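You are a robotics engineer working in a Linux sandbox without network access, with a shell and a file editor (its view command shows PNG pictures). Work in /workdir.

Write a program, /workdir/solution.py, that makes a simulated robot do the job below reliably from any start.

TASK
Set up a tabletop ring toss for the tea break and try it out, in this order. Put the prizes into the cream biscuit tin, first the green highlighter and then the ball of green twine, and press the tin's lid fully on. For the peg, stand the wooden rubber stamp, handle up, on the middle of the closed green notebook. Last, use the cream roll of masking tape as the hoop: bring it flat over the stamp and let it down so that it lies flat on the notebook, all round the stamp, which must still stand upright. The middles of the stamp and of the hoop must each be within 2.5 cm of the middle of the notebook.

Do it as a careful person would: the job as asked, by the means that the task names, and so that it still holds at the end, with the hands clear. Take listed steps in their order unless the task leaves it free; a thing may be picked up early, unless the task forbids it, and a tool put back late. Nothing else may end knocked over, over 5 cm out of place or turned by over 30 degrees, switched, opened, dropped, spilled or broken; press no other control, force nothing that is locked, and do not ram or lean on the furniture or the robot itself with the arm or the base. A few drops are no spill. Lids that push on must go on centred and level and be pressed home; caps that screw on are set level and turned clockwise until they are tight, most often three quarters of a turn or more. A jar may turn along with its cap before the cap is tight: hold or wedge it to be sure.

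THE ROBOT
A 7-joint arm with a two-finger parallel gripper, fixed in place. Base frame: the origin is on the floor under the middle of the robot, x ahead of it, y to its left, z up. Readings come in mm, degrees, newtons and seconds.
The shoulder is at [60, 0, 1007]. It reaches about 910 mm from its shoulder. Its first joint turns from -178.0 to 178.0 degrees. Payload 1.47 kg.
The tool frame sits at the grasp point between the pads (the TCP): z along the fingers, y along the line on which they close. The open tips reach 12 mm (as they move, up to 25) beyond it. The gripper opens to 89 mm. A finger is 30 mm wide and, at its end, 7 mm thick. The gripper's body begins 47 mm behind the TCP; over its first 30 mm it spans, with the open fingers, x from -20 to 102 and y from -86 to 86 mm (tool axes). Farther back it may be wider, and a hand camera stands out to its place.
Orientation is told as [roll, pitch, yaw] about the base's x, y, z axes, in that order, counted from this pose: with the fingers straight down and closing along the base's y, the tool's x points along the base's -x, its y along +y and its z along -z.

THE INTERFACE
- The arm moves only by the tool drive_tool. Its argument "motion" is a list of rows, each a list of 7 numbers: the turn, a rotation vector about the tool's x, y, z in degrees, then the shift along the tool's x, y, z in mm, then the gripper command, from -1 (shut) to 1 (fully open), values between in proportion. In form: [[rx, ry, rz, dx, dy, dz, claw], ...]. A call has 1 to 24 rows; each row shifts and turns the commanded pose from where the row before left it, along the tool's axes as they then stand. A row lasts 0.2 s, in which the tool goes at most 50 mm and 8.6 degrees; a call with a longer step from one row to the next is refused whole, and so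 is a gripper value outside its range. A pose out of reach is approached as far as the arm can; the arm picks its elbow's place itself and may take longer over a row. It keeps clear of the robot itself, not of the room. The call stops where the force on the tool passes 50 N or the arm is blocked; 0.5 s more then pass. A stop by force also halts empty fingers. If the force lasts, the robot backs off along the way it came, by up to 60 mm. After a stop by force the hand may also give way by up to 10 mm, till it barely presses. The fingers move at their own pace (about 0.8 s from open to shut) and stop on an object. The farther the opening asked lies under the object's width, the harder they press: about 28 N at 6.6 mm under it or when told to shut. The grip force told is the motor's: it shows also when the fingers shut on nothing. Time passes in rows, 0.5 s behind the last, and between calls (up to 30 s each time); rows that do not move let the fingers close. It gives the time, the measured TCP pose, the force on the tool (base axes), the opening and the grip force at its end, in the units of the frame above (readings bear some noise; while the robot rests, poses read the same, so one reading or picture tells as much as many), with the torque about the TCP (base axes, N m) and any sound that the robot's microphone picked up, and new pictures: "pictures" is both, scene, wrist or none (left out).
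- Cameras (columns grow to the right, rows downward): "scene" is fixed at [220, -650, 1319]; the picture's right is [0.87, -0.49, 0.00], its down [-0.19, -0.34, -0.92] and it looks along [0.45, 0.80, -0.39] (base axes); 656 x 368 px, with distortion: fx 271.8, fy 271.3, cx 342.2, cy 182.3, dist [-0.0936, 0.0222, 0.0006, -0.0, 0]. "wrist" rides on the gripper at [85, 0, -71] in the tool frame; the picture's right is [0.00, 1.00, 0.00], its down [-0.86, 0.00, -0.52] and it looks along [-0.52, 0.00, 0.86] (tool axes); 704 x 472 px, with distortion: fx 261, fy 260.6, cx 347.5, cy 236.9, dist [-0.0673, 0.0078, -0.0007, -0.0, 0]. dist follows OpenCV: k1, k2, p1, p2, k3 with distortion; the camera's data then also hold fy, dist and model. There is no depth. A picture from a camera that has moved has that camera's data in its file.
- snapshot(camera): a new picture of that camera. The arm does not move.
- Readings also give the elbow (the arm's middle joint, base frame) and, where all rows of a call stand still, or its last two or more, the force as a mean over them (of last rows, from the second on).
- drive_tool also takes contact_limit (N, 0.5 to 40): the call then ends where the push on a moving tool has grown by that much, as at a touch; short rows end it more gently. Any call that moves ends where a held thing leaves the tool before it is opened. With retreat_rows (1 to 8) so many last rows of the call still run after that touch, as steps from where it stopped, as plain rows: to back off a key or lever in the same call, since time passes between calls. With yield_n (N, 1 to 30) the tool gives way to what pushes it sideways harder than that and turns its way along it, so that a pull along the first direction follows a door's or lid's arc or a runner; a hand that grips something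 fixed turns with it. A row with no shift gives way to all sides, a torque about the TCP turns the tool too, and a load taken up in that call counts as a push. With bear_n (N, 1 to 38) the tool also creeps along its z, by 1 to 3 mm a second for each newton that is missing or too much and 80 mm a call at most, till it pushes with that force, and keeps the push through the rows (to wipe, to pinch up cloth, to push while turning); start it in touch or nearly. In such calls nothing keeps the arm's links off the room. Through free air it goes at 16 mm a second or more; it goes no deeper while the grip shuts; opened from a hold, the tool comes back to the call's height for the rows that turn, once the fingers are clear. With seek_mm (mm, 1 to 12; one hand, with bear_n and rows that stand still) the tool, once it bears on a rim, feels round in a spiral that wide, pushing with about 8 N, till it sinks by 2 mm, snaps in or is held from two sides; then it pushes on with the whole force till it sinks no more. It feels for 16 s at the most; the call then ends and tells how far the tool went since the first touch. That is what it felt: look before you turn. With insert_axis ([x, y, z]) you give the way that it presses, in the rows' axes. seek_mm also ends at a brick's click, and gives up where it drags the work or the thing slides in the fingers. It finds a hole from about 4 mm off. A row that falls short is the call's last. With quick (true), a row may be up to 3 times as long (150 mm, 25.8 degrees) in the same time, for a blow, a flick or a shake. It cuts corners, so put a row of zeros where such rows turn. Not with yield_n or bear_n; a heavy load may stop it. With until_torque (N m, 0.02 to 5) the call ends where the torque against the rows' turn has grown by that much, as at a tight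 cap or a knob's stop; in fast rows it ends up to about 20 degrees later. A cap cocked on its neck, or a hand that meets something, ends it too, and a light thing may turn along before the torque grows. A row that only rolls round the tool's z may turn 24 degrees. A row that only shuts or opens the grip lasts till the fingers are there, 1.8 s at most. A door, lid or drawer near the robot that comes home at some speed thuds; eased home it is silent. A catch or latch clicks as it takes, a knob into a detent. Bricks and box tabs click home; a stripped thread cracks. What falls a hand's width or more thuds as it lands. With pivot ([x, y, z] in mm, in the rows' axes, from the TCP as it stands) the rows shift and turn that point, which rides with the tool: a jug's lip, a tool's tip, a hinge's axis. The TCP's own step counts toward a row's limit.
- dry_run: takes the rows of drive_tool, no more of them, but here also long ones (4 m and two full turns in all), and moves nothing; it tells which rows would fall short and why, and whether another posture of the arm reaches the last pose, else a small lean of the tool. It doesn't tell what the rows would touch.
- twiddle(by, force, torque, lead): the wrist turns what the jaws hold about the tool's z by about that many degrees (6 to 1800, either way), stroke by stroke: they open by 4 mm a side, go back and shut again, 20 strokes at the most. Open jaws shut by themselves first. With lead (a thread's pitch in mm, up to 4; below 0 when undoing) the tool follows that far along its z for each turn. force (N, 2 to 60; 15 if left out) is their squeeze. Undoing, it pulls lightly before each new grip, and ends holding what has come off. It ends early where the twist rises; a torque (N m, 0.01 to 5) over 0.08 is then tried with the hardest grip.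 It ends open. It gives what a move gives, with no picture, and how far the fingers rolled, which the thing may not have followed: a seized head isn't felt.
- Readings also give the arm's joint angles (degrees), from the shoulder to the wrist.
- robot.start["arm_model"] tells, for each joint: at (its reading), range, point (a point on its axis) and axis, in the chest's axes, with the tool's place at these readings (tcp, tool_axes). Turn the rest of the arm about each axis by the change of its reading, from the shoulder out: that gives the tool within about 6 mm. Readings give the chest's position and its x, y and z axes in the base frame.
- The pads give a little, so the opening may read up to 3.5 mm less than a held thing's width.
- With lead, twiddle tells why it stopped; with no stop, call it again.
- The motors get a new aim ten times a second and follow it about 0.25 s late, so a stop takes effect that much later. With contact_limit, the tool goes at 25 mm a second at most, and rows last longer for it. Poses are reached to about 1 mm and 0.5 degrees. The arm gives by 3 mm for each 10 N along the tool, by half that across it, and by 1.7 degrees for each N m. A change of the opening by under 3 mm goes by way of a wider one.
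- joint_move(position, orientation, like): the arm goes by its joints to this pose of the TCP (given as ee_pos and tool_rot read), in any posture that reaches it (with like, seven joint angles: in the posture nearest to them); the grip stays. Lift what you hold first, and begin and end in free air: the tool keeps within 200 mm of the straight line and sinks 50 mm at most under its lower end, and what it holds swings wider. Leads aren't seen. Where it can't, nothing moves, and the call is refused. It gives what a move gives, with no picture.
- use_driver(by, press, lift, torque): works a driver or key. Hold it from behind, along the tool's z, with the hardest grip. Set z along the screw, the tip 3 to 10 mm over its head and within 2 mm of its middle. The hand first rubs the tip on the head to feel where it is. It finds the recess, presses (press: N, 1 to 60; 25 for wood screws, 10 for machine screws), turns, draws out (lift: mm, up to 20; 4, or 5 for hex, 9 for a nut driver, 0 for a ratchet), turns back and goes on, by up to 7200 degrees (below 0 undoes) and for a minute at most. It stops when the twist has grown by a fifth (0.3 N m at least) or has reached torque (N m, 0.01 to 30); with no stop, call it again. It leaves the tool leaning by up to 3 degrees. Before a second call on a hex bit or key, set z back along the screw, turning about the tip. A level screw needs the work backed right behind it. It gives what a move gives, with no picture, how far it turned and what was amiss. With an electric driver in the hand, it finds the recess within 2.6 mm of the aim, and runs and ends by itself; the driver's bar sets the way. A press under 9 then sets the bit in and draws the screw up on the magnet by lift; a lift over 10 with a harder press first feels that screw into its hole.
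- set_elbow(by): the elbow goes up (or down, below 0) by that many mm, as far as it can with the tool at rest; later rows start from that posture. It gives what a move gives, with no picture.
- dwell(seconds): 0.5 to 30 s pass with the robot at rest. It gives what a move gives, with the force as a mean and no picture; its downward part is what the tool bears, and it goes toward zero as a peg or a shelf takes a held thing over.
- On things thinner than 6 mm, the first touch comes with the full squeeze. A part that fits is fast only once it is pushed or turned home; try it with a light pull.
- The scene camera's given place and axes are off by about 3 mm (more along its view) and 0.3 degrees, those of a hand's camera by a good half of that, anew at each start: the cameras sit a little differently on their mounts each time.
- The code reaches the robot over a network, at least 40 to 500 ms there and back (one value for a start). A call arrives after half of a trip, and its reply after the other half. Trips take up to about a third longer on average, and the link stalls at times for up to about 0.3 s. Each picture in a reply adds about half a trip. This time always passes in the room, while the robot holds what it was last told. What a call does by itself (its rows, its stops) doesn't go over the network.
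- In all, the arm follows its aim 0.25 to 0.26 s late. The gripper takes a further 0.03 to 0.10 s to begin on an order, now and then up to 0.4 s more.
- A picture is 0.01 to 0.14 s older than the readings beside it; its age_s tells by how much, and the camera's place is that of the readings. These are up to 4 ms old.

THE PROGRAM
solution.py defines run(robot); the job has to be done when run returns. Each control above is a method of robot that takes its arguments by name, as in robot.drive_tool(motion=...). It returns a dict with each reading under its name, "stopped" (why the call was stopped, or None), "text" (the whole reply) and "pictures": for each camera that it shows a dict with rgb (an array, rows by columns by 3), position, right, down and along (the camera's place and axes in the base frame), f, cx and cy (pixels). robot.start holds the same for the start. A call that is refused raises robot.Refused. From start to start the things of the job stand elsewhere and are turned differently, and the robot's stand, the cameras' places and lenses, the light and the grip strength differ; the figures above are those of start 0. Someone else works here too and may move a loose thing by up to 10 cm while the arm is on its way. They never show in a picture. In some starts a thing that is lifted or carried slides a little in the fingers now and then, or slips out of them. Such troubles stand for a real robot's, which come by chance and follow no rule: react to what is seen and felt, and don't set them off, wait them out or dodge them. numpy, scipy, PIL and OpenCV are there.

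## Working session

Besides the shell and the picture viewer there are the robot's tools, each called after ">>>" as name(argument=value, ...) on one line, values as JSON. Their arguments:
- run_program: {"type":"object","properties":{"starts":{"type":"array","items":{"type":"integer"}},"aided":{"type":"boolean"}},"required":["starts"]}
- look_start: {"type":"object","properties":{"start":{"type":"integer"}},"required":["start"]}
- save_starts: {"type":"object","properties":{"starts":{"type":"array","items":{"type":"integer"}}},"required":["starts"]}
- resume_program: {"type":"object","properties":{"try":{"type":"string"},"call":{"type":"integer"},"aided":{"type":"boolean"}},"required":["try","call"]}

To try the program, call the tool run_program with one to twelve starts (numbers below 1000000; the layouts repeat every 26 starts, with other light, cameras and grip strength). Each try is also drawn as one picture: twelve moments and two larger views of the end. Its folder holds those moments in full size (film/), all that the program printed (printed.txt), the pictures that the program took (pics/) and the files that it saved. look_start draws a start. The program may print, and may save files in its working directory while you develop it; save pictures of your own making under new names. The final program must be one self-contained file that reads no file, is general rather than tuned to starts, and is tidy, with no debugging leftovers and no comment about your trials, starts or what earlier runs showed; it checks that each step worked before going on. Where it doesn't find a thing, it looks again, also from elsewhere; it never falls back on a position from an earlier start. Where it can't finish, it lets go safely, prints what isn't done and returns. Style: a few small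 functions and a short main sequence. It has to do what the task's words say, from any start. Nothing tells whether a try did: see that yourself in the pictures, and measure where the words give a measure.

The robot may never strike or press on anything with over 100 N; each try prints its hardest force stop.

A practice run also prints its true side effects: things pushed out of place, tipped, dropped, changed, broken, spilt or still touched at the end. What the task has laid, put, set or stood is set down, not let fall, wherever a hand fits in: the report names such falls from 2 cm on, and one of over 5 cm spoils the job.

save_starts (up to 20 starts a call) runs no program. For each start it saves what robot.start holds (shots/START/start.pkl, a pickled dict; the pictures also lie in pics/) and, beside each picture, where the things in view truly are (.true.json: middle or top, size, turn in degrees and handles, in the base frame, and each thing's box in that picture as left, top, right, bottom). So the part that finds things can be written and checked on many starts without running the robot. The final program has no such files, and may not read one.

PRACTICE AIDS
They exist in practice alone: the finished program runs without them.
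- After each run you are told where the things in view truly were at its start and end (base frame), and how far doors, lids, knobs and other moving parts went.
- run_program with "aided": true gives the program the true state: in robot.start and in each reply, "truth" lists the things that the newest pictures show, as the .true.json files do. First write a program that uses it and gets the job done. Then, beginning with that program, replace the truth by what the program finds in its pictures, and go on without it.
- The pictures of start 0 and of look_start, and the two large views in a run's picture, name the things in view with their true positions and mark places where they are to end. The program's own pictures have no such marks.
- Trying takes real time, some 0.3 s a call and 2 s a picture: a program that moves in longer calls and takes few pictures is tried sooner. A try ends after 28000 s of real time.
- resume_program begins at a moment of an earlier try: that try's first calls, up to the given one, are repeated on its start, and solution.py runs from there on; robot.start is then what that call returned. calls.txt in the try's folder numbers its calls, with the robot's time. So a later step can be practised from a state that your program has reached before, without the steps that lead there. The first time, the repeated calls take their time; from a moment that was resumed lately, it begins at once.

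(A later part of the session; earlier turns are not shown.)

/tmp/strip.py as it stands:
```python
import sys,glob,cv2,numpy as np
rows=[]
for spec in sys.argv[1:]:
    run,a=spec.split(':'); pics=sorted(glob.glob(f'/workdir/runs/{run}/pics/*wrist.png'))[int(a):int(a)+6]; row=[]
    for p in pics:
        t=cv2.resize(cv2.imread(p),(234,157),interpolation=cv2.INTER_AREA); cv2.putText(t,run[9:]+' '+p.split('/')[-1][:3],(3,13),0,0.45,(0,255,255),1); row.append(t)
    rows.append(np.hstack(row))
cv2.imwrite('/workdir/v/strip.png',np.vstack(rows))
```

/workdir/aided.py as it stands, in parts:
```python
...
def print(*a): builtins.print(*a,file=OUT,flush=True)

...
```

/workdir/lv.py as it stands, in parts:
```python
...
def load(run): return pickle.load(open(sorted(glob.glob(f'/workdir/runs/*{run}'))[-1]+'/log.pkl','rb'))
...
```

View /workdir/v/strip.png

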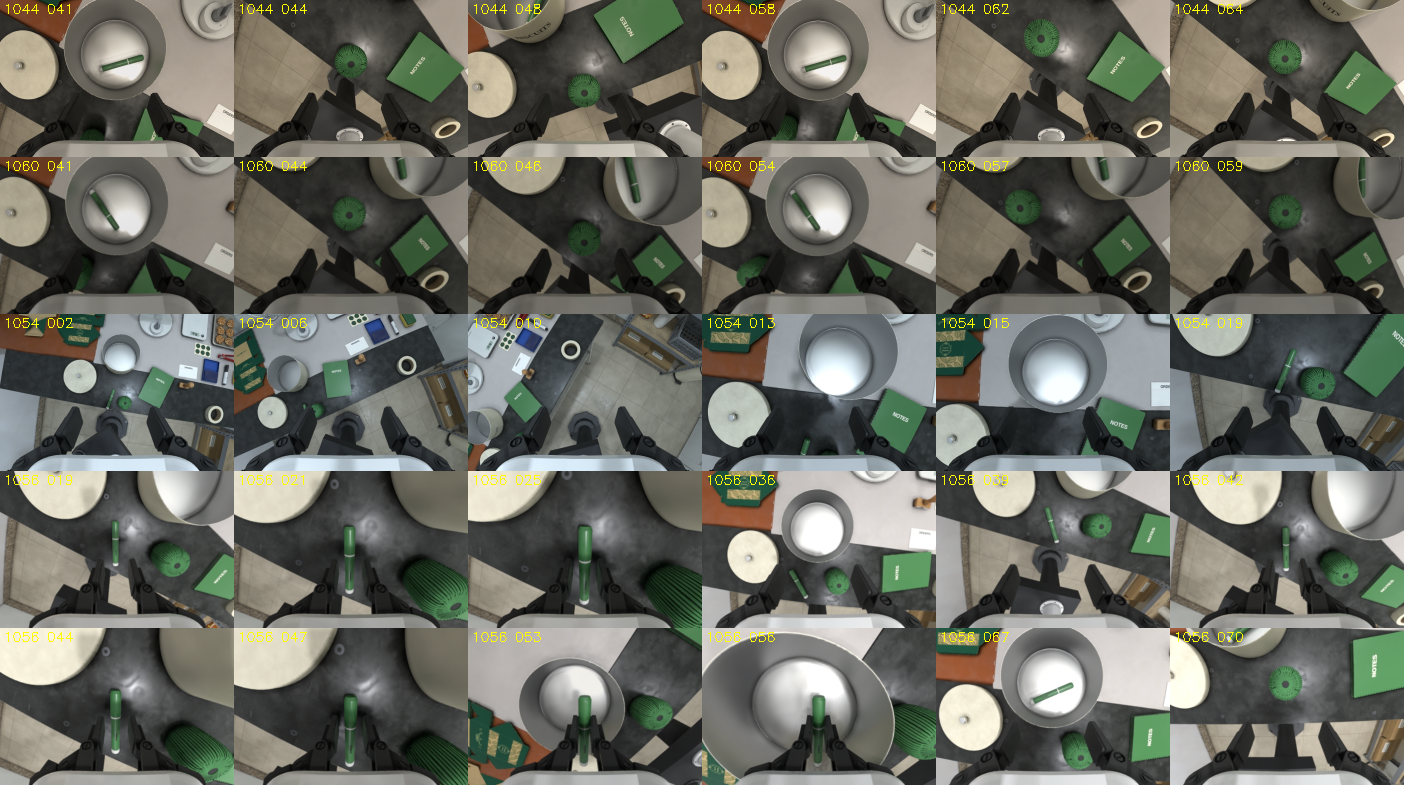

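>>> run_program(starts=[2081,2083,2085,2087,2089,2091,2093,2095,2097,2099,2101,2103])

```text
start 2081: the program ran to its end; ended at 229 s after 134 calls; force stops 0; side effects: none; picture: runs/037_start2081/film.png
truly, at the start (base frame, mm): highlighter middle [198.0, 430.0, 758.0], turned -134.0 degrees; biscuit tin middle [464.0, 544.0, 792.0], turned -131.0 degrees; ball of twine middle [293.0, 309.0, 785.0], turned 154.0 degrees; rubber stamp middle [624.0, 449.0, 789.0], turned -45.0 degrees; notebook middle [477.0, 214.0, 756.0], turned -77.0 degrees; masking tape middle [730.0, 31.0, 762.0], turned 1.0 degrees; lid middle [169.0, 608.0, 767.0], turned -45.0 degrees
truly, at the end (base frame, mm): biscuit tin middle [467.0, 543.0, 792.0], turned -131.0 degrees; rubber stamp middle [479.0, 210.0, 802.0], turned -15.0 degrees; notebook middle [477.0, 214.0, 756.0], turned -77.0 degrees; masking tape middle [479.0, 211.0, 775.0], turned -13.0 degrees; order card middle [742.0, 248.0, 750.0], turned -43.0 degrees; lid middle [467.0, 543.0, 838.0], turned -75.0 degrees
truly, parts that move: top green box blank left dust flap turns from 90 (shut) to 0 (open) degrees: 0 at the start, 0 to 0 on the way, 0 at the end; desk fan speed dial turns from 0 (shut) to 120 (open) degrees: 0 at the start, 0 to 0 on the way, 0 at the end; desk fan vanes turns from 0 (shut) to 180 (open) degrees: -0 at the start, -0 to -0 on the way, -0 at the end; top green box blank tuck flap turns from 90 (shut) to 0 (open) degrees: -0.1 at the start, -0.1 to -0.1 on the way, -0.1 at the end; green box blank tuck flap turns from 90 (shut) to 0 (open) degrees: -0.1 at the start, -0.1 to -0.1 on the way, -0.1 at the end; green box blank tuck flap turns from 90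 (shut) to 0 (open) degrees: 0 at the start, 0 to 0 on the way, 0 at the end; green box blank tuck flap turns from 90 (shut) to 0 (open) degrees: 0 at the start, 0 to 0 on the way, 0 at the end; top green box blank left back hook flap turns from 90 (shut) to 0 (open) degrees: -0 at the start, -0 to -0 on the way, -0 at the end
The ring toss is set up and tried out.

start 2083: the program ran to its end; ended at 192 s after 125 calls; force stops 0; side effects: none; picture: runs/037_start2083/film.png
truly, at the start (base frame, mm): highlighter middle [240.0, 354.0, 758.0], turned 45.0 degrees; biscuit tin middle [420.0, 465.0, 792.0], turned -133.0 degrees; ball of twine middle [332.0, 271.0, 785.0], turned -41.0 degrees; rubber stamp middle [810.0, 273.0, 789.0], turned -45.0 degrees; notebook middle [472.0, 214.0, 756.0], turned -47.0 degrees; masking tape middle [642.0, -12.0, 762.0], turned -155.0 degrees; lid middle [169.0, 537.0, 767.0], turned -45.0 degrees
truly, at the end (base frame, mm): biscuit tin middle [419.0, 468.0, 792.0], turned -133.0 degrees; rubber stamp middle [475.0, 214.0, 802.0], turned 0.0 degrees; notebook middle [472.0, 214.0, 756.0], turned -47.0 degrees; masking tape middle [475.0, 214.0, 775.0], turned -159.0 degrees; lid middle [419.0, 468.0, 838.0], turned -39.0 degrees; order card middle [742.0, 177.0, 750.0], turned -43.0 degrees
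truly, parts that move: top green box blank left dust flap turns from 90 (shut) to 0 (open) degrees: 0 at the start, 0 to 0 on the way, 0 at the end; top green box blank tuck flap turns from 90 (shut) to 0 (open) degrees: -0.1 at the start, -0.1 to -0.1 on the way, -0.1 at the end; green box blank tuck flap turns from 90 (shut) to 0 (open) degrees: 0 at the start, 0 to 0 on the way, 0 at the end; green box blank tuck flap turns from 90 (shut) to 0 (open) degrees: 0 at the start, 0 to 0 on the way, 0 at the end; desk fan speed dial turns from 0 (shut) to 120 (open) degrees: 0 at the start, 0 to 0 on the way, 0 at the end; green box blank tuck flap turns from 90 (shut) to 0 (open) degrees: -0 at the start, -0 to -0 on the way, -0 at the end; green box blank tuck flap turns from 90 (shut) to 0 (open) degrees: 0 at the start, 0 to 0 on the way, 0 at the end; top green box blank left back hook flap turns from 90 (shut) to 0 (open) degrees: -0 at the start, -0 to -0 on the way, -0 at the end
The ring toss is set up and tried out.

start 2085: the program ran to its end; ended at 224 s after 128 calls; force stops 0; side effects: none; picture: runs/037_start2085/film.png
truly, at the start (base frame, mm): highlighter middle [272.0, 402.0, 758.0], turned 26.0 degrees; biscuit tin middle [431.0, 559.0, 792.0], turned -45.0 degrees; ball of twine middle [411.0, 356.0, 785.0], turned -50.0 degrees; rubber stamp middle [612.0, 358.0, 789.0], turned -45.0 degrees; notebook middle [600.0, 182.0, 756.0], turned 36.0 degrees; masking tape middle [740.0, 2.0, 762.0], turned 66.0 degrees
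truly, at the end (base frame, mm): biscuit tin middle [430.0, 561.0, 792.0], turned -45.0 degrees; rubber stamp middle [600.0, 184.0, 802.0], turned -15.0 degrees; notebook middle [600.0, 182.0, 756.0], turned 36.0 degrees; masking tape middle [600.0, 184.0, 775.0], turned 50.0 degrees; order card middle [742.0, 248.0, 750.0], turned -43.0 degrees; ink pad middle [851.0, 138.0, 757.0], turned -45.0 degrees; ink pad lid middle [902.0, 188.0, 752.0], turned to 180.0 degrees (shut 0.0, open 180.0); round sticker middle [879.0, 318.0, 751.0], turned -45.0 degrees; lid middle [430.0, 561.0, 838.0], turned 56.0 degrees; round sticker middle [906.0, 291.0, 751.0], turned -45.0 degrees; backing card of the stickers middle [919.0, 304.0, 750.0], turned -45.0 degrees; round sticker middle [933.0, 264.0, 751.0], turned -45.0 degrees
truly, parts that move: top green box blank left dust flap turns from 90 (shut) to 0 (open) degrees: 0 at the start, 0 to 0 on the way, 0 at the end; top green box blank tuck flap turns from 90 (shut) to 0 (open) degrees: -0.1 at the start, -0.1 to -0.1 on the way, -0.1 at the end; green box blank tuck flap turns from 90 (shut) to 0 (open) degrees: 0 at the start, 0 to 0 on the way, 0 at the end; green box blank tuck flap turns from 90 (shut) to 0 (open) degrees: 0 at the start, 0 to 0 on the way, 0 at the end; desk fan speed dial turns from 0 (shut) to 120 (open) degrees: 0 at the start, 0 to 0 on the way, 0 at the end; green box blank tuck flap turns from 90 (shut) to 0 (open) degrees: -0 at the start, -0 to -0 on the way, -0 at the end; top green box blank left back hook flap turns from 90 (shut) to 0 (open) degrees: -0 at the start, -0 to -0 on the way, -0 at the end; green box blank left back hook flap turns from 90 (shut) to 0 (open) degrees: -0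 at the start, -0 to -0 on the way, -0 at the end
The ring toss is set up and tried out.

start 2087: the program ran to its end; ended at 265 s after 142 calls; force stops 0; side effects: none; picture: runs/037_start2087/film.png
truly, at the start (base frame, mm): highlighter middle [235.0, 392.0, 758.0], turned 34.0 degrees; biscuit tin middle [428.0, 463.0, 792.0], turned -38.0 degrees; ball of twine middle [314.0, 289.0, 785.0], turned -159.0 degrees; rubber stamp middle [594.0, 519.0, 789.0], turned -45.0 degrees; notebook middle [491.0, 200.0, 756.0], turned 118.0 degrees; masking tape middle [741.0, -92.0, 762.0], turned -44.0 degrees
truly, at the end (base frame, mm): biscuit tin middle [428.0, 464.0, 792.0], turned -38.0 degrees; rubber stamp middle [491.0, 200.0, 802.0], turned -15.0 degrees; notebook middle [491.0, 200.0, 756.0], turned 118.0 degrees; masking tape middle [489.0, 201.0, 775.0], turned -51.0 degrees; lid middle [428.0, 464.0, 838.0], turned -105.0 degrees; order card middle [742.0, 177.0, 750.0], turned -43.0 degrees
truly, parts that move: top green box blank left dust flap turns from 90 (shut) to 0 (open) degrees: 0 at the start, 0 to 0 on the way, 0 at the end; top green box blank tuck flap turns from 90 (shut) to 0 (open) degrees: -0.1 at the start, -0.1 to -0.1 on the way, -0.1 at the end; desk fan speed dial turns from 0 (shut) to 120 (open) degrees: 0 at the start, 0 to 0 on the way, 0 at the end; green box blank tuck flap turns from 90 (shut) to 0 (open) degrees: 0 at the start, 0 to 0 on the way, 0 at the end; green box blank tuck flap turns from 90 (shut) to 0 (open) degrees: -0 at the start, -0 to -0 on the way, -0 at the end; top green box blank left back hook flap turns from 90 (shut) to 0 (open) degrees: -0 at the start, -0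 to -0 on the way, -0 at the end; green box blank left back hook flap turns from 90 (shut) to 0 (open) degrees: -0 at the start, -0 to -0 on the way, -0 at the end; green box blank tuck flap turns from 90 (shut) to 0 (open) degrees: 0 at the start, 0 to 0 on the way, 0 at the end
The ring toss is set up and tried out.

start 2089: the program ran to its end; ended at 228 s after 125 calls; force stops 0; side effects: none; picture: runs/037_start2089/film.png
truly, at the start (base frame, mm): highlighter middle [190.0, 506.0, 758.0], turned 42.0 degrees; biscuit tin middle [418.0, 580.0, 792.0], turned -54.0 degrees; ball of twine middle [259.0, 342.0, 785.0], turned -118.0 degrees; rubber stamp middle [664.0, 431.0, 789.0], turned -45.0 degrees; notebook middle [452.0, 283.0, 756.0], turned -45.0 degrees; masking tape middle [738.0, 63.0, 762.0], turned -21.0 degrees; lid middle [134.0, 644.0, 767.0], turned -45.0 degrees
truly, at the end (base frame, mm): biscuit tin middle [420.0, 582.0, 792.0], turned -54.0 degrees; rubber stamp middle [456.0, 281.0, 802.0], turned 0.0 degrees; notebook middle [452.0, 283.0, 756.0], turned -45.0 degrees; masking tape middle [456.0, 281.0, 775.0], turned -30.0 degrees; order card middle [707.0, 283.0, 750.0], turned -43.0 degrees; lid middle [420.0, 582.0, 838.0], turned 57.0 degrees; ink pad middle [816.0, 173.0, 757.0], turned -45.0 degrees
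truly, parts that move: top green box blank left dust flap turns from 90 (shut) to 0 (open) degrees: 0 at the start, 0 to 0 on the way, 0 at the end; desk fan speed dial turns from 0 (shut) to 120 (open) degrees: 0 at the start, 0 to 0 on the way, 0 at the end; desk fan vanes turns from 0 (shut) to 180 (open) degrees: -0 at the start, -0 to -0 on the way, -0 at the end; top green box blank tuck flap turns from 90 (shut) to 0 (open) degrees: -0.1 at the start, -0.1 to -0.1 on the way, -0.1 at the end; green box blank tuck flap turns from 90 (shut) to 0 (open) degrees: 0 at the start, -0.1 to 0 on the way, -0.1 at the end; top green box blank left back hook flap turns from 90 (shut) to 0 (open) degrees: -0 at the start, -0 to -0 on the way, -0 at the end; green box blank left back hook flap turns from 90 (shut) to 0 (open) degrees: -0 at the start, -0 to -0 on the way, -0 at the end; green box blank left back hook flap turns from 90 (shut) to 0 (open) degrees: -0 at the start, -0 to -0 on the way, -0 at the end
The ring toss is set up and tried out.

start 2091: the program ran to its end; ended at 276 s after 146 calls; force stops 0; side effects: none; picture: runs/037_start2091/film.png
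truly, at the start (base frame, mm): highlighter middle [472.0, 34.0, 758.0], turned -93.0 degrees; biscuit tin middle [726.0, 59.0, 792.0], turned -163.0 degrees; ball of twine middle [532.0, 151.0, 785.0], turned 176.0 degrees; rubber stamp middle [879.0, -79.0, 789.0], turned -90.0 degrees; notebook middle [571.0, -238.0, 756.0], turned 13.0 degrees; masking tape middle [496.0, -543.0, 762.0], turned 31.0 degrees; lid middle [600.0, 310.0, 767.0], turned -90.0 degrees
truly, at the end (base frame, mm): biscuit tin middle [727.0, 59.0, 792.0], turned -163.0 degrees; rubber stamp middle [574.0, -239.0, 802.0], turned -165.0 degrees; notebook middle [571.0, -238.0, 756.0], turned 13.0 degrees; masking tape middle [573.0, -238.0, 775.0], turned 93.0 degrees; order card middle [750.0, -350.0, 750.0], turned -88.0 degrees; lid middle [727.0, 59.0, 838.0], turned -118.0 degrees; ink pad middle [749.0, -505.0, 757.0], turned -90.0 degrees
truly, parts that move: top green box blank left dust flap turns from 90 (shut) to 0 (open) degrees: 0 at the start, 0 to 0 on the way, 0 at the end; desk fan speed dial turns from 0 (shut) to 120 (open) degrees: 0 at the start, 0 to 0 on the way, 0 at the end; top green box blank tuck flap turns from 90 (shut) to 0 (open) degrees: -0.1 at the start, -0.1 to -0.1 on the way, -0.1 at the end; green box blank tuck flap turns from 90 (shut) to 0 (open) degrees: 0 at the start, 0 to 0 on the way, 0 at the end; green box blank tuck flap turns from 90 (shut) to 0 (open) degrees: -0 at the start, -0 to -0 on the way, -0 at the end; desk fan vanes turns from 0 (shut) to 180 (open) degrees: -0 at the start, -0 to -0 on the way, -0 at the end; top green box blank left back hook flap turns from 90 (shut) to 0 (open) degrees: -0 at the start, -0 to -0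 on the way, -0 at the end; green box blank tuck flap turns from 90 (shut) to 0 (open) degrees: 0 at the start, 0 to 0 on the way, 0 at the end
The ring toss is set up and tried out.

start 2093: the program ran to its end; ended at 284 s after 141 calls; force stops 0; side effects: none; picture: runs/037_start2093/film.png
truly, at the start (base frame, mm): highlighter middle [210.0, 448.0, 758.0], turned -130.0 degrees; biscuit tin middle [457.0, 523.0, 792.0], turned 129.0 degrees; ball of twine middle [269.0, 270.0, 785.0], turned 51.0 degrees; rubber stamp middle [604.0, 285.0, 789.0], turned -45.0 degrees; notebook middle [428.0, 163.0, 756.0], turned 47.0 degrees; masking tape middle [708.0, 12.0, 762.0], turned 155.0 degrees; desk fan vanes middle [695.0, 568.0, 1015.0], turned to -0.0 degrees (shut 0.0, open 180.0); order card middle [707.0, 212.0, 750.0], turned -43.0 degrees
truly, at the end (base frame, mm): biscuit tin middle [541.0, 474.0, 792.0], turned 129.0 degrees; rubber stamp middle [430.0, 164.0, 802.0], turned -105.0 degrees; notebook middle [428.0, 163.0, 756.0], turned 47.0 degrees; masking tape middle [431.0, 164.0, 775.0], turned -74.0 degrees; order card middle [707.0, 212.0, 750.0], turned -43.0 degrees; lid middle [541.0, 474.0, 838.0], turned -22.0 degrees
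truly, parts that move: desk fan vanes turns from 0 (shut) to 180 (open) degrees: -0 at the start, -0 to -0 on the way, -0 at the end; desk fan speed dial turns from 0 (shut) to 120 (open) degrees: 0 at the start, 0 to 0 on the way, 0 at the end; top green box blank left dust flap turns from 90 (shut) to 0 (open) degrees: 0 at the start, 0 to 0 on the way, 0 at the end; top green box blank left back hook flap turns from 90 (shut) to 0 (open) degrees: -0 at the start, -0 to -0 on the way, -0 at the end; top green box blank tuck flap turns from 90 (shut) to 0 (open) degrees: -0.1 at the start, -0.1 to -0.1 on the way, -0.1 at the end; green box blank tuck flap turns from 90 (shut) to 0 (open) degrees: -0.1 at the start, -0.1 to -0.1 on the way, -0.1 at the end; green box blank tuck flap turns from 90 (shut) to 0 (open) degrees: 0 at the start, 0 to 0 on the way, 0 at the end; green box blank tuck flap turns from 90 (shut) to 0 (open) degrees: -0 at the start, -0 to -0 on the way, -0 at the end
Mishap: stopped in row 10: the held thing left the tool; the commanded pose is now the measured one
The ring toss is set up and tried out.

start 2095: the program ran to its end; ended at 239 s after 128 calls; force stops 0; side effects: none; picture: runs/037_start2095/film.png
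truly, at the start (base frame, mm): highlighter middle [196.0, 431.0, 758.0], turned -116.0 degrees; biscuit tin middle [431.0, 559.0, 792.0], turned -45.0 degrees; ball of twine middle [324.0, 342.0, 785.0], turned -153.0 degrees; rubber stamp middle [610.0, 509.0, 789.0], turned -45.0 degrees; notebook middle [444.0, 211.0, 756.0], turned -42.0 degrees; masking tape middle [621.0, 331.0, 762.0], turned -68.0 degrees
truly, at the end (base frame, mm): biscuit tin middle [430.0, 561.0, 792.0], turned -45.0 degrees; rubber stamp middle [447.0, 210.0, 802.0], turned -15.0 degrees; notebook middle [444.0, 211.0, 756.0], turned -42.0 degrees; masking tape middle [446.0, 210.0, 775.0], turned -113.0 degrees; order card middle [742.0, 248.0, 750.0], turned -43.0 degrees; lid middle [430.0, 561.0, 838.0], turned -75.0 degrees
truly, parts that move: top green box blank left dust flap turns from 90 (shut) to 0 (open) degrees: 0 at the start, 0 to 0 on the way, 0 at the end; top green box blank tuck flap turns from 90 (shut) to 0 (open) degrees: -0.1 at the start, -0.1 to -0.1 on the way, -0.1 at the end; green box blank tuck flap turns from 90 (shut) to 0 (open) degrees: 0 at the start, 0 to 0 on the way, 0 at the end; desk fan speed dial turns from 0 (shut) to 120 (open) degrees: 0 at the start, 0 to 0 on the way, 0 at the end; green box blank tuck flap turns from 90 (shut) to 0 (open) degrees: -0 at the start, -0 to -0 on the way, -0 at the end; top green box blank left back hook flap turns from 90 (shut) to 0 (open) degrees: -0 at the start, -0 to -0 on the way, -0 at the end; green box blank left back hook flap turns from 90 (shut) to 0 (open) degrees: -0 at the start, -0 to -0 on the way, -0 at the end; green box blank left back hook flap turns from 90 (shut) to 0 (open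) degrees: -0 at the start, -0 to -0 on the way, -0 at the end
The ring toss is set up and tried out.

start 2097: the program ran to its end; ended at 245 s after 120 calls; force stops 0; side effects: none; picture: runs/037_start2097/film.png
truly, at the start (base frame, mm): highlighter middle [312.0, 417.0, 758.0], turned -166.0 degrees; biscuit tin middle [466.0, 523.0, 792.0], turned -45.0 degrees; ball of twine middle [360.0, 332.0, 785.0], turned -45.0 degrees; rubber stamp middle [564.0, 361.0, 789.0], turned -45.0 degrees; notebook middle [504.0, 190.0, 756.0], turned -177.0 degrees; masking tape middle [723.0, -74.0, 762.0], turned 55.0 degrees; lid middle [205.0, 573.0, 767.0], turned -45.0 degrees
truly, at the end (base frame, mm): biscuit tin middle [466.0, 525.0, 792.0], turned -45.0 degrees; rubber stamp middle [501.0, 192.0, 802.0], turned -15.0 degrees; notebook middle [504.0, 190.0, 756.0], turned -177.0 degrees; masking tape middle [501.0, 193.0, 775.0], turned 51.0 degrees; lid middle [466.0, 525.0, 838.0], turned -5.0 degrees; order card middle [778.0, 212.0, 750.0], turned -43.0 degrees
truly, parts that move: top green box blank left dust flap turns from 90 (shut) to 0 (open) degrees: 0 at the start, 0 to 0 on the way, 0 at the end; top green box blank tuck flap turns from 90 (shut) to 0 (open) degrees: -0.1 at the start, -0.1 to -0.1 on the way, -0.1 at the end; green box blank tuck flap turns from 90 (shut) to 0 (open) degrees: -0.1 at the start, -0.1 to -0.1 on the way, -0.1 at the end; green box blank tuck flap turns from 90 (shut) to 0 (open) degrees: 0 at the start, 0 to 0 on the way, 0 at the end; green box blank tuck flap turns from 90 (shut) to 0 (open) degrees: 0 at the start, 0 to 0 on the way, 0 at the end; desk fan speed dial turns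 from 0 (shut) to 120 (open) degrees: 0 at the start, 0 to 0 on the way, 0 at the end; top green box blank left back hook flap turns from 90 (shut) to 0 (open) degrees: -0 at the start, -0 to -0 on the way, -0 at the end; green box blank left back hook flap turns from 90 (shut) to 0 (open) degrees: -0 at the start, -0 to -0 on the way, -0 at the end
The ring toss is set up and tried out.

start 2099: the program ran to its end; ended at 250 s after 150 calls; force stops 0; side effects: none; picture: runs/037_start2099/film.png
truly, at the start (base frame, mm): highlighter middle [228.0, 378.0, 758.0], turned -145.0 degrees; biscuit tin middle [464.0, 514.0, 792.0], turned -130.0 degrees; ball of twine middle [358.0, 342.0, 785.0], turned 110.0 degrees; rubber stamp middle [607.0, 422.0, 789.0], turned -45.0 degrees; notebook middle [472.0, 212.0, 756.0], turned -49.0 degrees; masking tape middle [730.0, -17.0, 762.0], turned 168.0 degrees; lid middle [169.0, 608.0, 767.0], turned -45.0 degrees
truly, at the end (base frame, mm): biscuit tin middle [463.0, 513.0, 792.0], turned -130.0 degrees; rubber stamp middle [473.0, 210.0, 802.0], turned -120.0 degrees; notebook middle [472.0, 212.0, 756.0], turned -49.0 degrees; masking tape middle [473.0, 210.0, 775.0], turned -130.0 degrees; lid middle [463.0, 513.0, 838.0], turned 47.0 degrees; order card middle [742.0, 248.0, 750.0], turned -43.0 degrees
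truly, parts that move: desk fan speed dial turns from 0 (shut) to 120 (open) degrees: 0 at the start, 0 to 0 on the way, 0 at the end; top green box blank left dust flap turns from 90 (shut) to 0 (open) degrees: 0 at the start, 0 to 0 on the way, 0 at the end; green box blank left dust flap turns from 90 (shut) to 0 (open) degrees: 0 at the start, 0 to 0 on the way, 0 at the end; green box blank left dust flap turns from 90 (shut) to 0 (open) degrees: 0 at the start, 0 to 0 on the way, 0 at the end; desk fan vanes turns from 0 (shut) to 180 (open) degrees: -0 at the start, -0 to -0 on the way, -0 at the end; top green box blank tuck flap turns from 90 (shut) to 0 (open) degrees: -0.1 at the start, -0.1 to -0.1 on the way, -0.1 at the end; green box blank tuck flap turns from 90 (shut) to 0 (open) degrees: -0.1 at the start, -0.1 to -0.1 on the way, -0.1 at the end; green box blank tuck flap turns from 90 (shut) to 0 (open) degrees: 0 at the start, 0 to 0 on the way, 0 at the end
Mishap: stopped in row 1: the held thing left the tool; the commanded pose is now the measured one
The ring toss is set up and tried out.

start 2101: the program ran to its end; ended at 253 s after 135 calls; force stops 0; side effects: none; picture: runs/037_start2101/film.png
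truly, at the start (base frame, mm): highlighter middle [167.0, 408.0, 758.0], turned -31.0 degrees; biscuit tin middle [402.0, 528.0, 792.0], turned 133.0 degrees; ball of twine middle [273.0, 332.0, 785.0], turned -32.0 degrees; rubber stamp middle [611.0, 496.0, 789.0], turned -45.0 degrees; notebook middle [491.0, 299.0, 756.0], turned 114.0 degrees; masking tape middle [771.0, 11.0, 762.0], turned -156.0 degrees
truly, at the end (base frame, mm): biscuit tin middle [402.0, 529.0, 792.0], turned 133.0 degrees; rubber stamp middle [490.0, 301.0, 802.0], turned -15.0 degrees; notebook middle [491.0, 299.0, 756.0], turned 114.0 degrees; masking tape middle [488.0, 301.0, 775.0], turned -166.0 degrees; lid middle [402.0, 529.0, 838.0], turned -65.0 degrees; order card middle [742.0, 248.0, 750.0], turned -43.0 degrees; desk fan speed dial middle [710.0, 583.0, 797.0], turned to 0.0 degrees (shut 0.0, open 120.0)
truly, parts that move: top green box blank left dust flap turns from 90 (shut) to 0 (open) degrees: 0 at the start, 0 to 0 on the way, 0 at the end; top green box blank tuck flap turns from 90 (shut) to 0 (open) degrees: -0.1 at the start, -0.1 to -0.1 on the way, -0.1 at the end; green box blank tuck flap turns from 90 (shut) to 0 (open) degrees: -0.1 at the start, -0.1 to -0.1 on the way, -0.1 at the end; green box blank tuck flap turns from 90 (shut) to 0 (open) degrees: 0 at the start, 0 to 0 on the way, 0 at the end; green box blank tuck flap turns from 90 (shut) to 0 (open) degrees: 0 at the start, 0 to 0 on the way, 0 at the end; desk fan speed dial turns from 0 (shut) to 120 (open) degrees: 0 at the start, 0 to 0 on the way, 0 at the end; top green box blank lid turns from 90 (shut) to 0 (open) degrees: 0 at the start, 0 to 0 on the way, 0 at the end;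 top green box blank left back hook flap turns from 90 (shut) to 0 (open) degrees: -0 at the start, -0 to -0 on the way, -0 at the end
The ring toss is set up and tried out.

start 2103: the program ran to its end; ended at 204 s after 121 calls; force stops 0; side effects: highlighter was dropped, not set down; highlighter was let fall 75 cm into its place; picture: runs/037_start2103/film.png
truly, at the start (base frame, mm): highlighter middle [170.0, 366.0, 758.0], turned -126.0 degrees; biscuit tin middle [419.0, 489.0, 792.0], turned -150.0 degrees; ball of twine middle [261.0, 338.0, 785.0], turned -41.0 degrees; rubber stamp middle [762.0, 275.0, 789.0], turned -45.0 degrees; notebook middle [503.0, 250.0, 756.0], turned 140.0 degrees; masking tape middle [661.0, -81.0, 762.0], turned -165.0 degrees; desk fan vanes middle [695.0, 568.0, 1015.0], turned to -0.0 degrees (shut 0.0, open 180.0)
truly, at the end (base frame, mm): highlighter middle [-62.0, 207.0, 54.0], turned -141.0 degrees; biscuit tin middle [419.0, 489.0, 792.0], turned -150.0 degrees; ball of twine middle [261.0, 338.0, 785.0], turned -41.0 degrees; rubber stamp middle [762.0, 275.0, 789.0], turned -45.0 degrees; notebook middle [503.0, 250.0, 756.0], turned 140.0 degrees; masking tape middle [661.0, -81.0, 762.0], turned -165.0 degrees
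truly, parts that move: desk fan vanes turns from 0 (shut) to 180 (open) degrees: -0 at the start, -0 to -0 on the way, -0 at the end; desk fan speed dial turns from 0 (shut) to 120 (open) degrees: 0 at the start, 0 to 0 on the way, 0 at the end; top green box blank left dust flap turns from 90 (shut) to 0 (open) degrees: 0 at the start, 0 to 0 on the way, 0 at the end; green box blank left dust flap turns from 90 (shut) to 0 (open) degrees: 0 at the start, 0 to 0 on the way, 0 at the end; green box blank left dust flap turns from 90 (shut) to 0 (open) degrees: 0 at the start, 0 to 0 on the way, 0 at the end; top green box blank tuck flap turns from 90 (shut) to 0 (open) degrees: -0.1 at the start, -0.1 to -0.1 on the way, -0.1 at the end; green box blank tuck flap turns from 90 (shut) to 0 (open) degrees: -0.1 at the start, -0.1 to -0.1 on the way, -0.1 at the end; green box blank tuck flap turns from 90 (shut) to 0 (open) degrees: 0 at the start, 0 to 0 on the way, 0 at the end
Mishap: stopped in row 1: the held thing left the tool; the commanded pose is now the measured one
Mishap: can't find the highlighter
Mishap: can't find the highlighter
Mishap: can't find the highlighter
Not done: put the highlighter into the tin; put the twine into the tin; press the lid on; stand the stamp on the notebook; lay the tape round the stamp
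```

```bash
cd /workdir && sed -n 14,36p runs/037_start2103/calls.txt | tr '\n' ';'; echo; ls runs/037_start2103/film | tr '\n' ' '; python3 /tmp/strip.py 037_start2103:5 037_start2099:0; sed -n 1,3p runs/015_start41/printed.txt; grep -n -B3 -A6 "left the tool" runs/015_start41/out.txt | head -16 | cut -c1-250
```

```text
14 30.9 s snapshot;15 33.4 s drive_tool;16 33.7 s snapshot;17 38.2 s drive_tool;18 38.6 s snapshot;19 41.4 s drive_tool;20 41.7 s snapshot;21 43.2 s drive_tool;22 45.0 s drive_tool;23 46.0 s drive_tool;24 47.1 s drive_tool;25 49.2 s drive_tool;26 50.8 s joint_move;27 53.8 s drive_tool;28 54.0 s snapshot;29 57.1 s drive_tool;30 58.1 s drive_tool;31 58.4 s snapshot;32 61.1 s drive_tool;33 62.0 s drive_tool;34 62.4 s snapshot;35 65.0 s drive_tool;36 65.2 s snapshot;
00_0s.png 01_11s.png 02_39s.png 03_51s.png 04_68s.png 05_82s.png 06_105s.png 07_118s.png 08_140s.png 09_160s.png 10_188s.png 11_204s.png Trying again: stopped in row 1: the held thing left the tool; the commanded pose is now the measured one
Trying again: can't find the highlighter
Trying again: can't find the highlighter
31-      refit highlighter score 0.99 share 1.00 at [194.8 426.2 750. ] moved [-0.1 -0.6  0. ] turned 0.1 tilt 0.0
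32-  t35.4 move>pick>grip n1 p[193.0, 423.5, 780.2] F[-1.6, -0.3, -0.4] w16.9 f26.1 q[58, 11, 13, 143, -13, 16, 18] e1284  
33-  t37.0 pick>rise>go n5 p[194.0, 421.8, 900.4] F[1.0, -0.1, 0.0] w6.1 f2.4 q[56, -7, 17, 139, 1, 38, 7] e1304  
34:  t38.0 pick>rise>go n1 p[193.2, 423.6, 899.7] F[0.7, 1.2, 0.3] w0.0 f21.2 q[56, -6, 17, 138, 1, 38, 8] e1304 STOP ['heard: thud', 'stopped in row 1: the held thing left the tool; the commanded pose is now the measured one']
35:MISHAP stopped in row 1: the held thing left the tool; the commanded pose is now the measured one
36-  t40.8 find>travel>go n7 p[386.6, 490.8, 894.4] F[0.7, 0.2, -0.3] w88.7 f0.0 q[47, 13, 9, 126, -7, 10, 6] e1280  
37-  VIEW 8 move>seen_in_place>find
38-      refit tin score 0.93 share 1.00 at [431.6 559.8 750. ] moved [-0.2 -0.2  0. ] turned 1.2 tilt 0.0
39-  t43.2 find>travel>go n7 p[181.6, 385.7, 901.5] F[-0.7, -0.8, -0.6] w88.7 f0.0 q[54, -21, 21, 158, 18, 19, -13] e1300  
40-  t44.0 find>travel>go n1 p[183.5, 388.2, 901.1] F[0.4, -0.7, -0.8] w88.7 f0.1 q[54, -20, 21, 157, 18, 20, -13] e1297  
41-  VIEW 9 move>seen_in_place>find
```

View /workdir/runs/037_start2103/film.png

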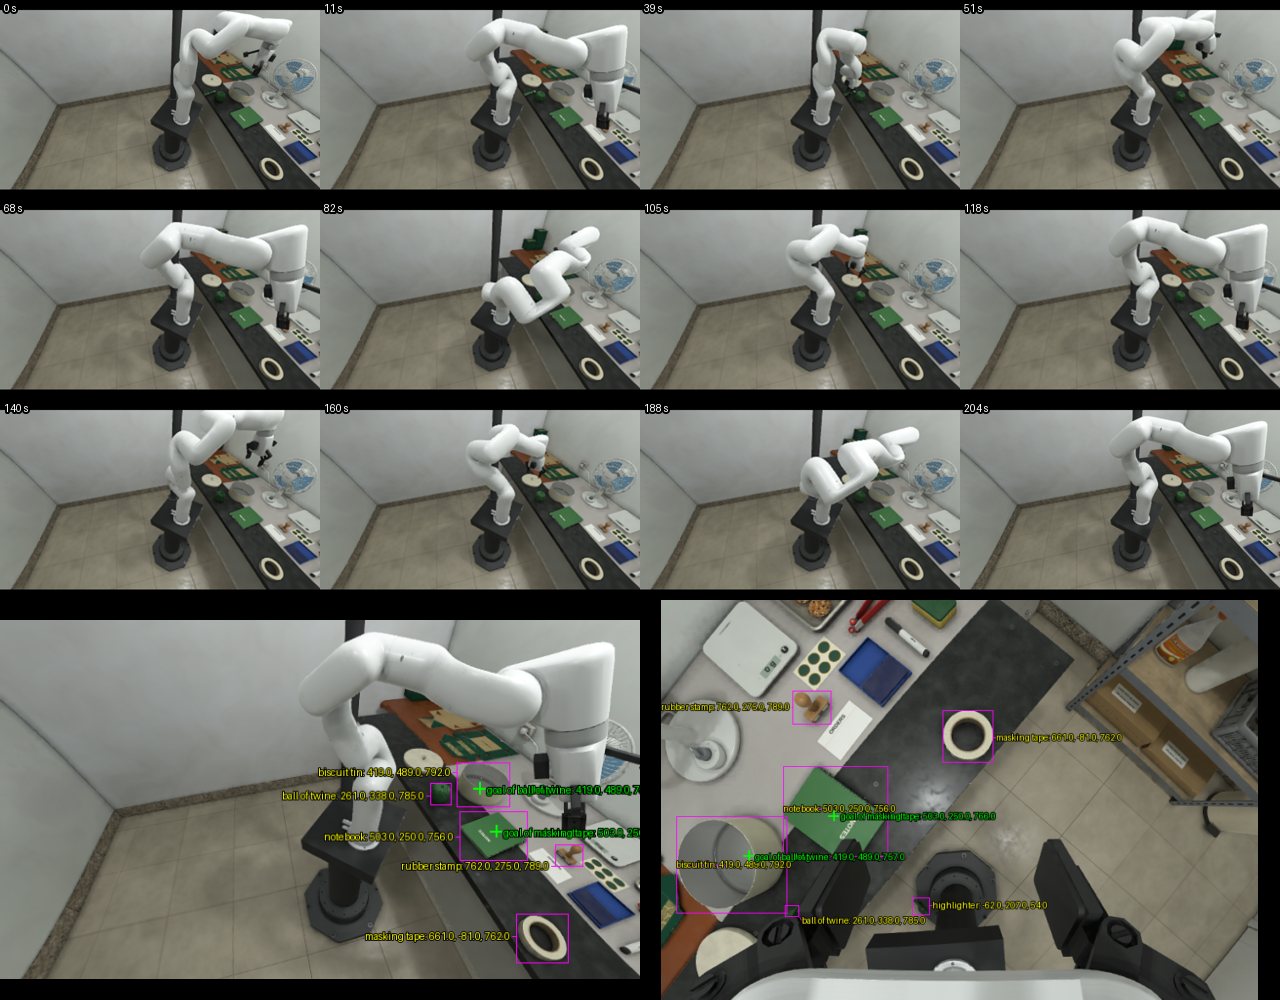

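```bash
cd /workdir && ls shots | sort -n | tr '\n' ' '; echo; python3 - <<'EOF'
import json,glob,numpy as np
for n in (21,23,27):
    for p in glob.glob(f'/workdir/runs/037_start2103/pics/0{n:02d}*wrist.json'): print(p, json.load(open(p))['position'])
out=[]
for s in range(26):
    T={}
    for f in glob.glob(f'/workdir/shots/{s}/pics/*.true.json'):
        d=json.load(open(f)); d=d if isinstance(d,list) else d.get('things',d.get('truth'))
        T.update({x['name']:x for x in d})
    if 'highlighter' not in T or 'ball of twine' not in T: print(s,'missing'); continue
    h,t=T['highlighter'],T['ball of twine']; a=np.radians(h['yaw']); u=np.array([np.cos(a),np.sin(a)]); v=np.array(t['centre'][:2])-h['centre'][:2]
    gap=np.linalg.norm(v-u*np.clip(v@u,-57,57))-8.5-37
    out.append((round(gap),s))
print(sorted(out))
EOF
```

```text
0 1 2 3 4 5 6 7 8 9 10 11 12 13 14 15 16 17 18 19 20 21 22 23 24 25 26 27 28 29 30 31 32 33 34 35 36 37 38 39 
[(18, 2), (28, 21), (35, 14), (36, 12), (37, 11), (42, 18), (43, 0), (45, 23), (49, 6), (49, 17), (50, 25), (55, 4), (56, 10), (56, 20), (59, 8), (62, 19), (67, 5), (71, 24), (78, 3), (84, 7), (90, 16), (102, 22), (107, 1), (109, 15), (119, 13), (123, 9)]
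```

```bash
cd /workdir && md5sum solution.py && wc -l solution.py && ls && ls /tmp/sheet.py /tmp/strip.py && python3 /tmp/sheet.py 037 '{2081:(467,543),2083:(419,468),2085:(430,561),2087:(428,464),2089:(420,582),2091:(727,59),2093:(541,474),2095:(430,561),2097:(466,525),2099:(463,513),2101:(402,529),2103:(419,489)}'
```

```text
d3685bfd0ce9213734313ff682f54e65  solution.py
1053 solution.py
aidbase.py
aided.py
base.py
build.sh
clean.py
col.py
dbg1.py
dbg2.py
dbg3.py
dbg4.py
dbg5.py
dbg6.py
dbg7.py
dbg8.py
dbg9.py
edit.py
ev.sh
ht.py
keep_solution.py
kin.py
lv.py
mont.py
pics
plantest.py
prof.py
runs
shots
show.py
solution.py
src
src_v014
start0
summ.py
tools.py
v
vt2.py
vt3.py
vt4.py
vtest.py
/tmp/sheet.py
/tmp/strip.py
```

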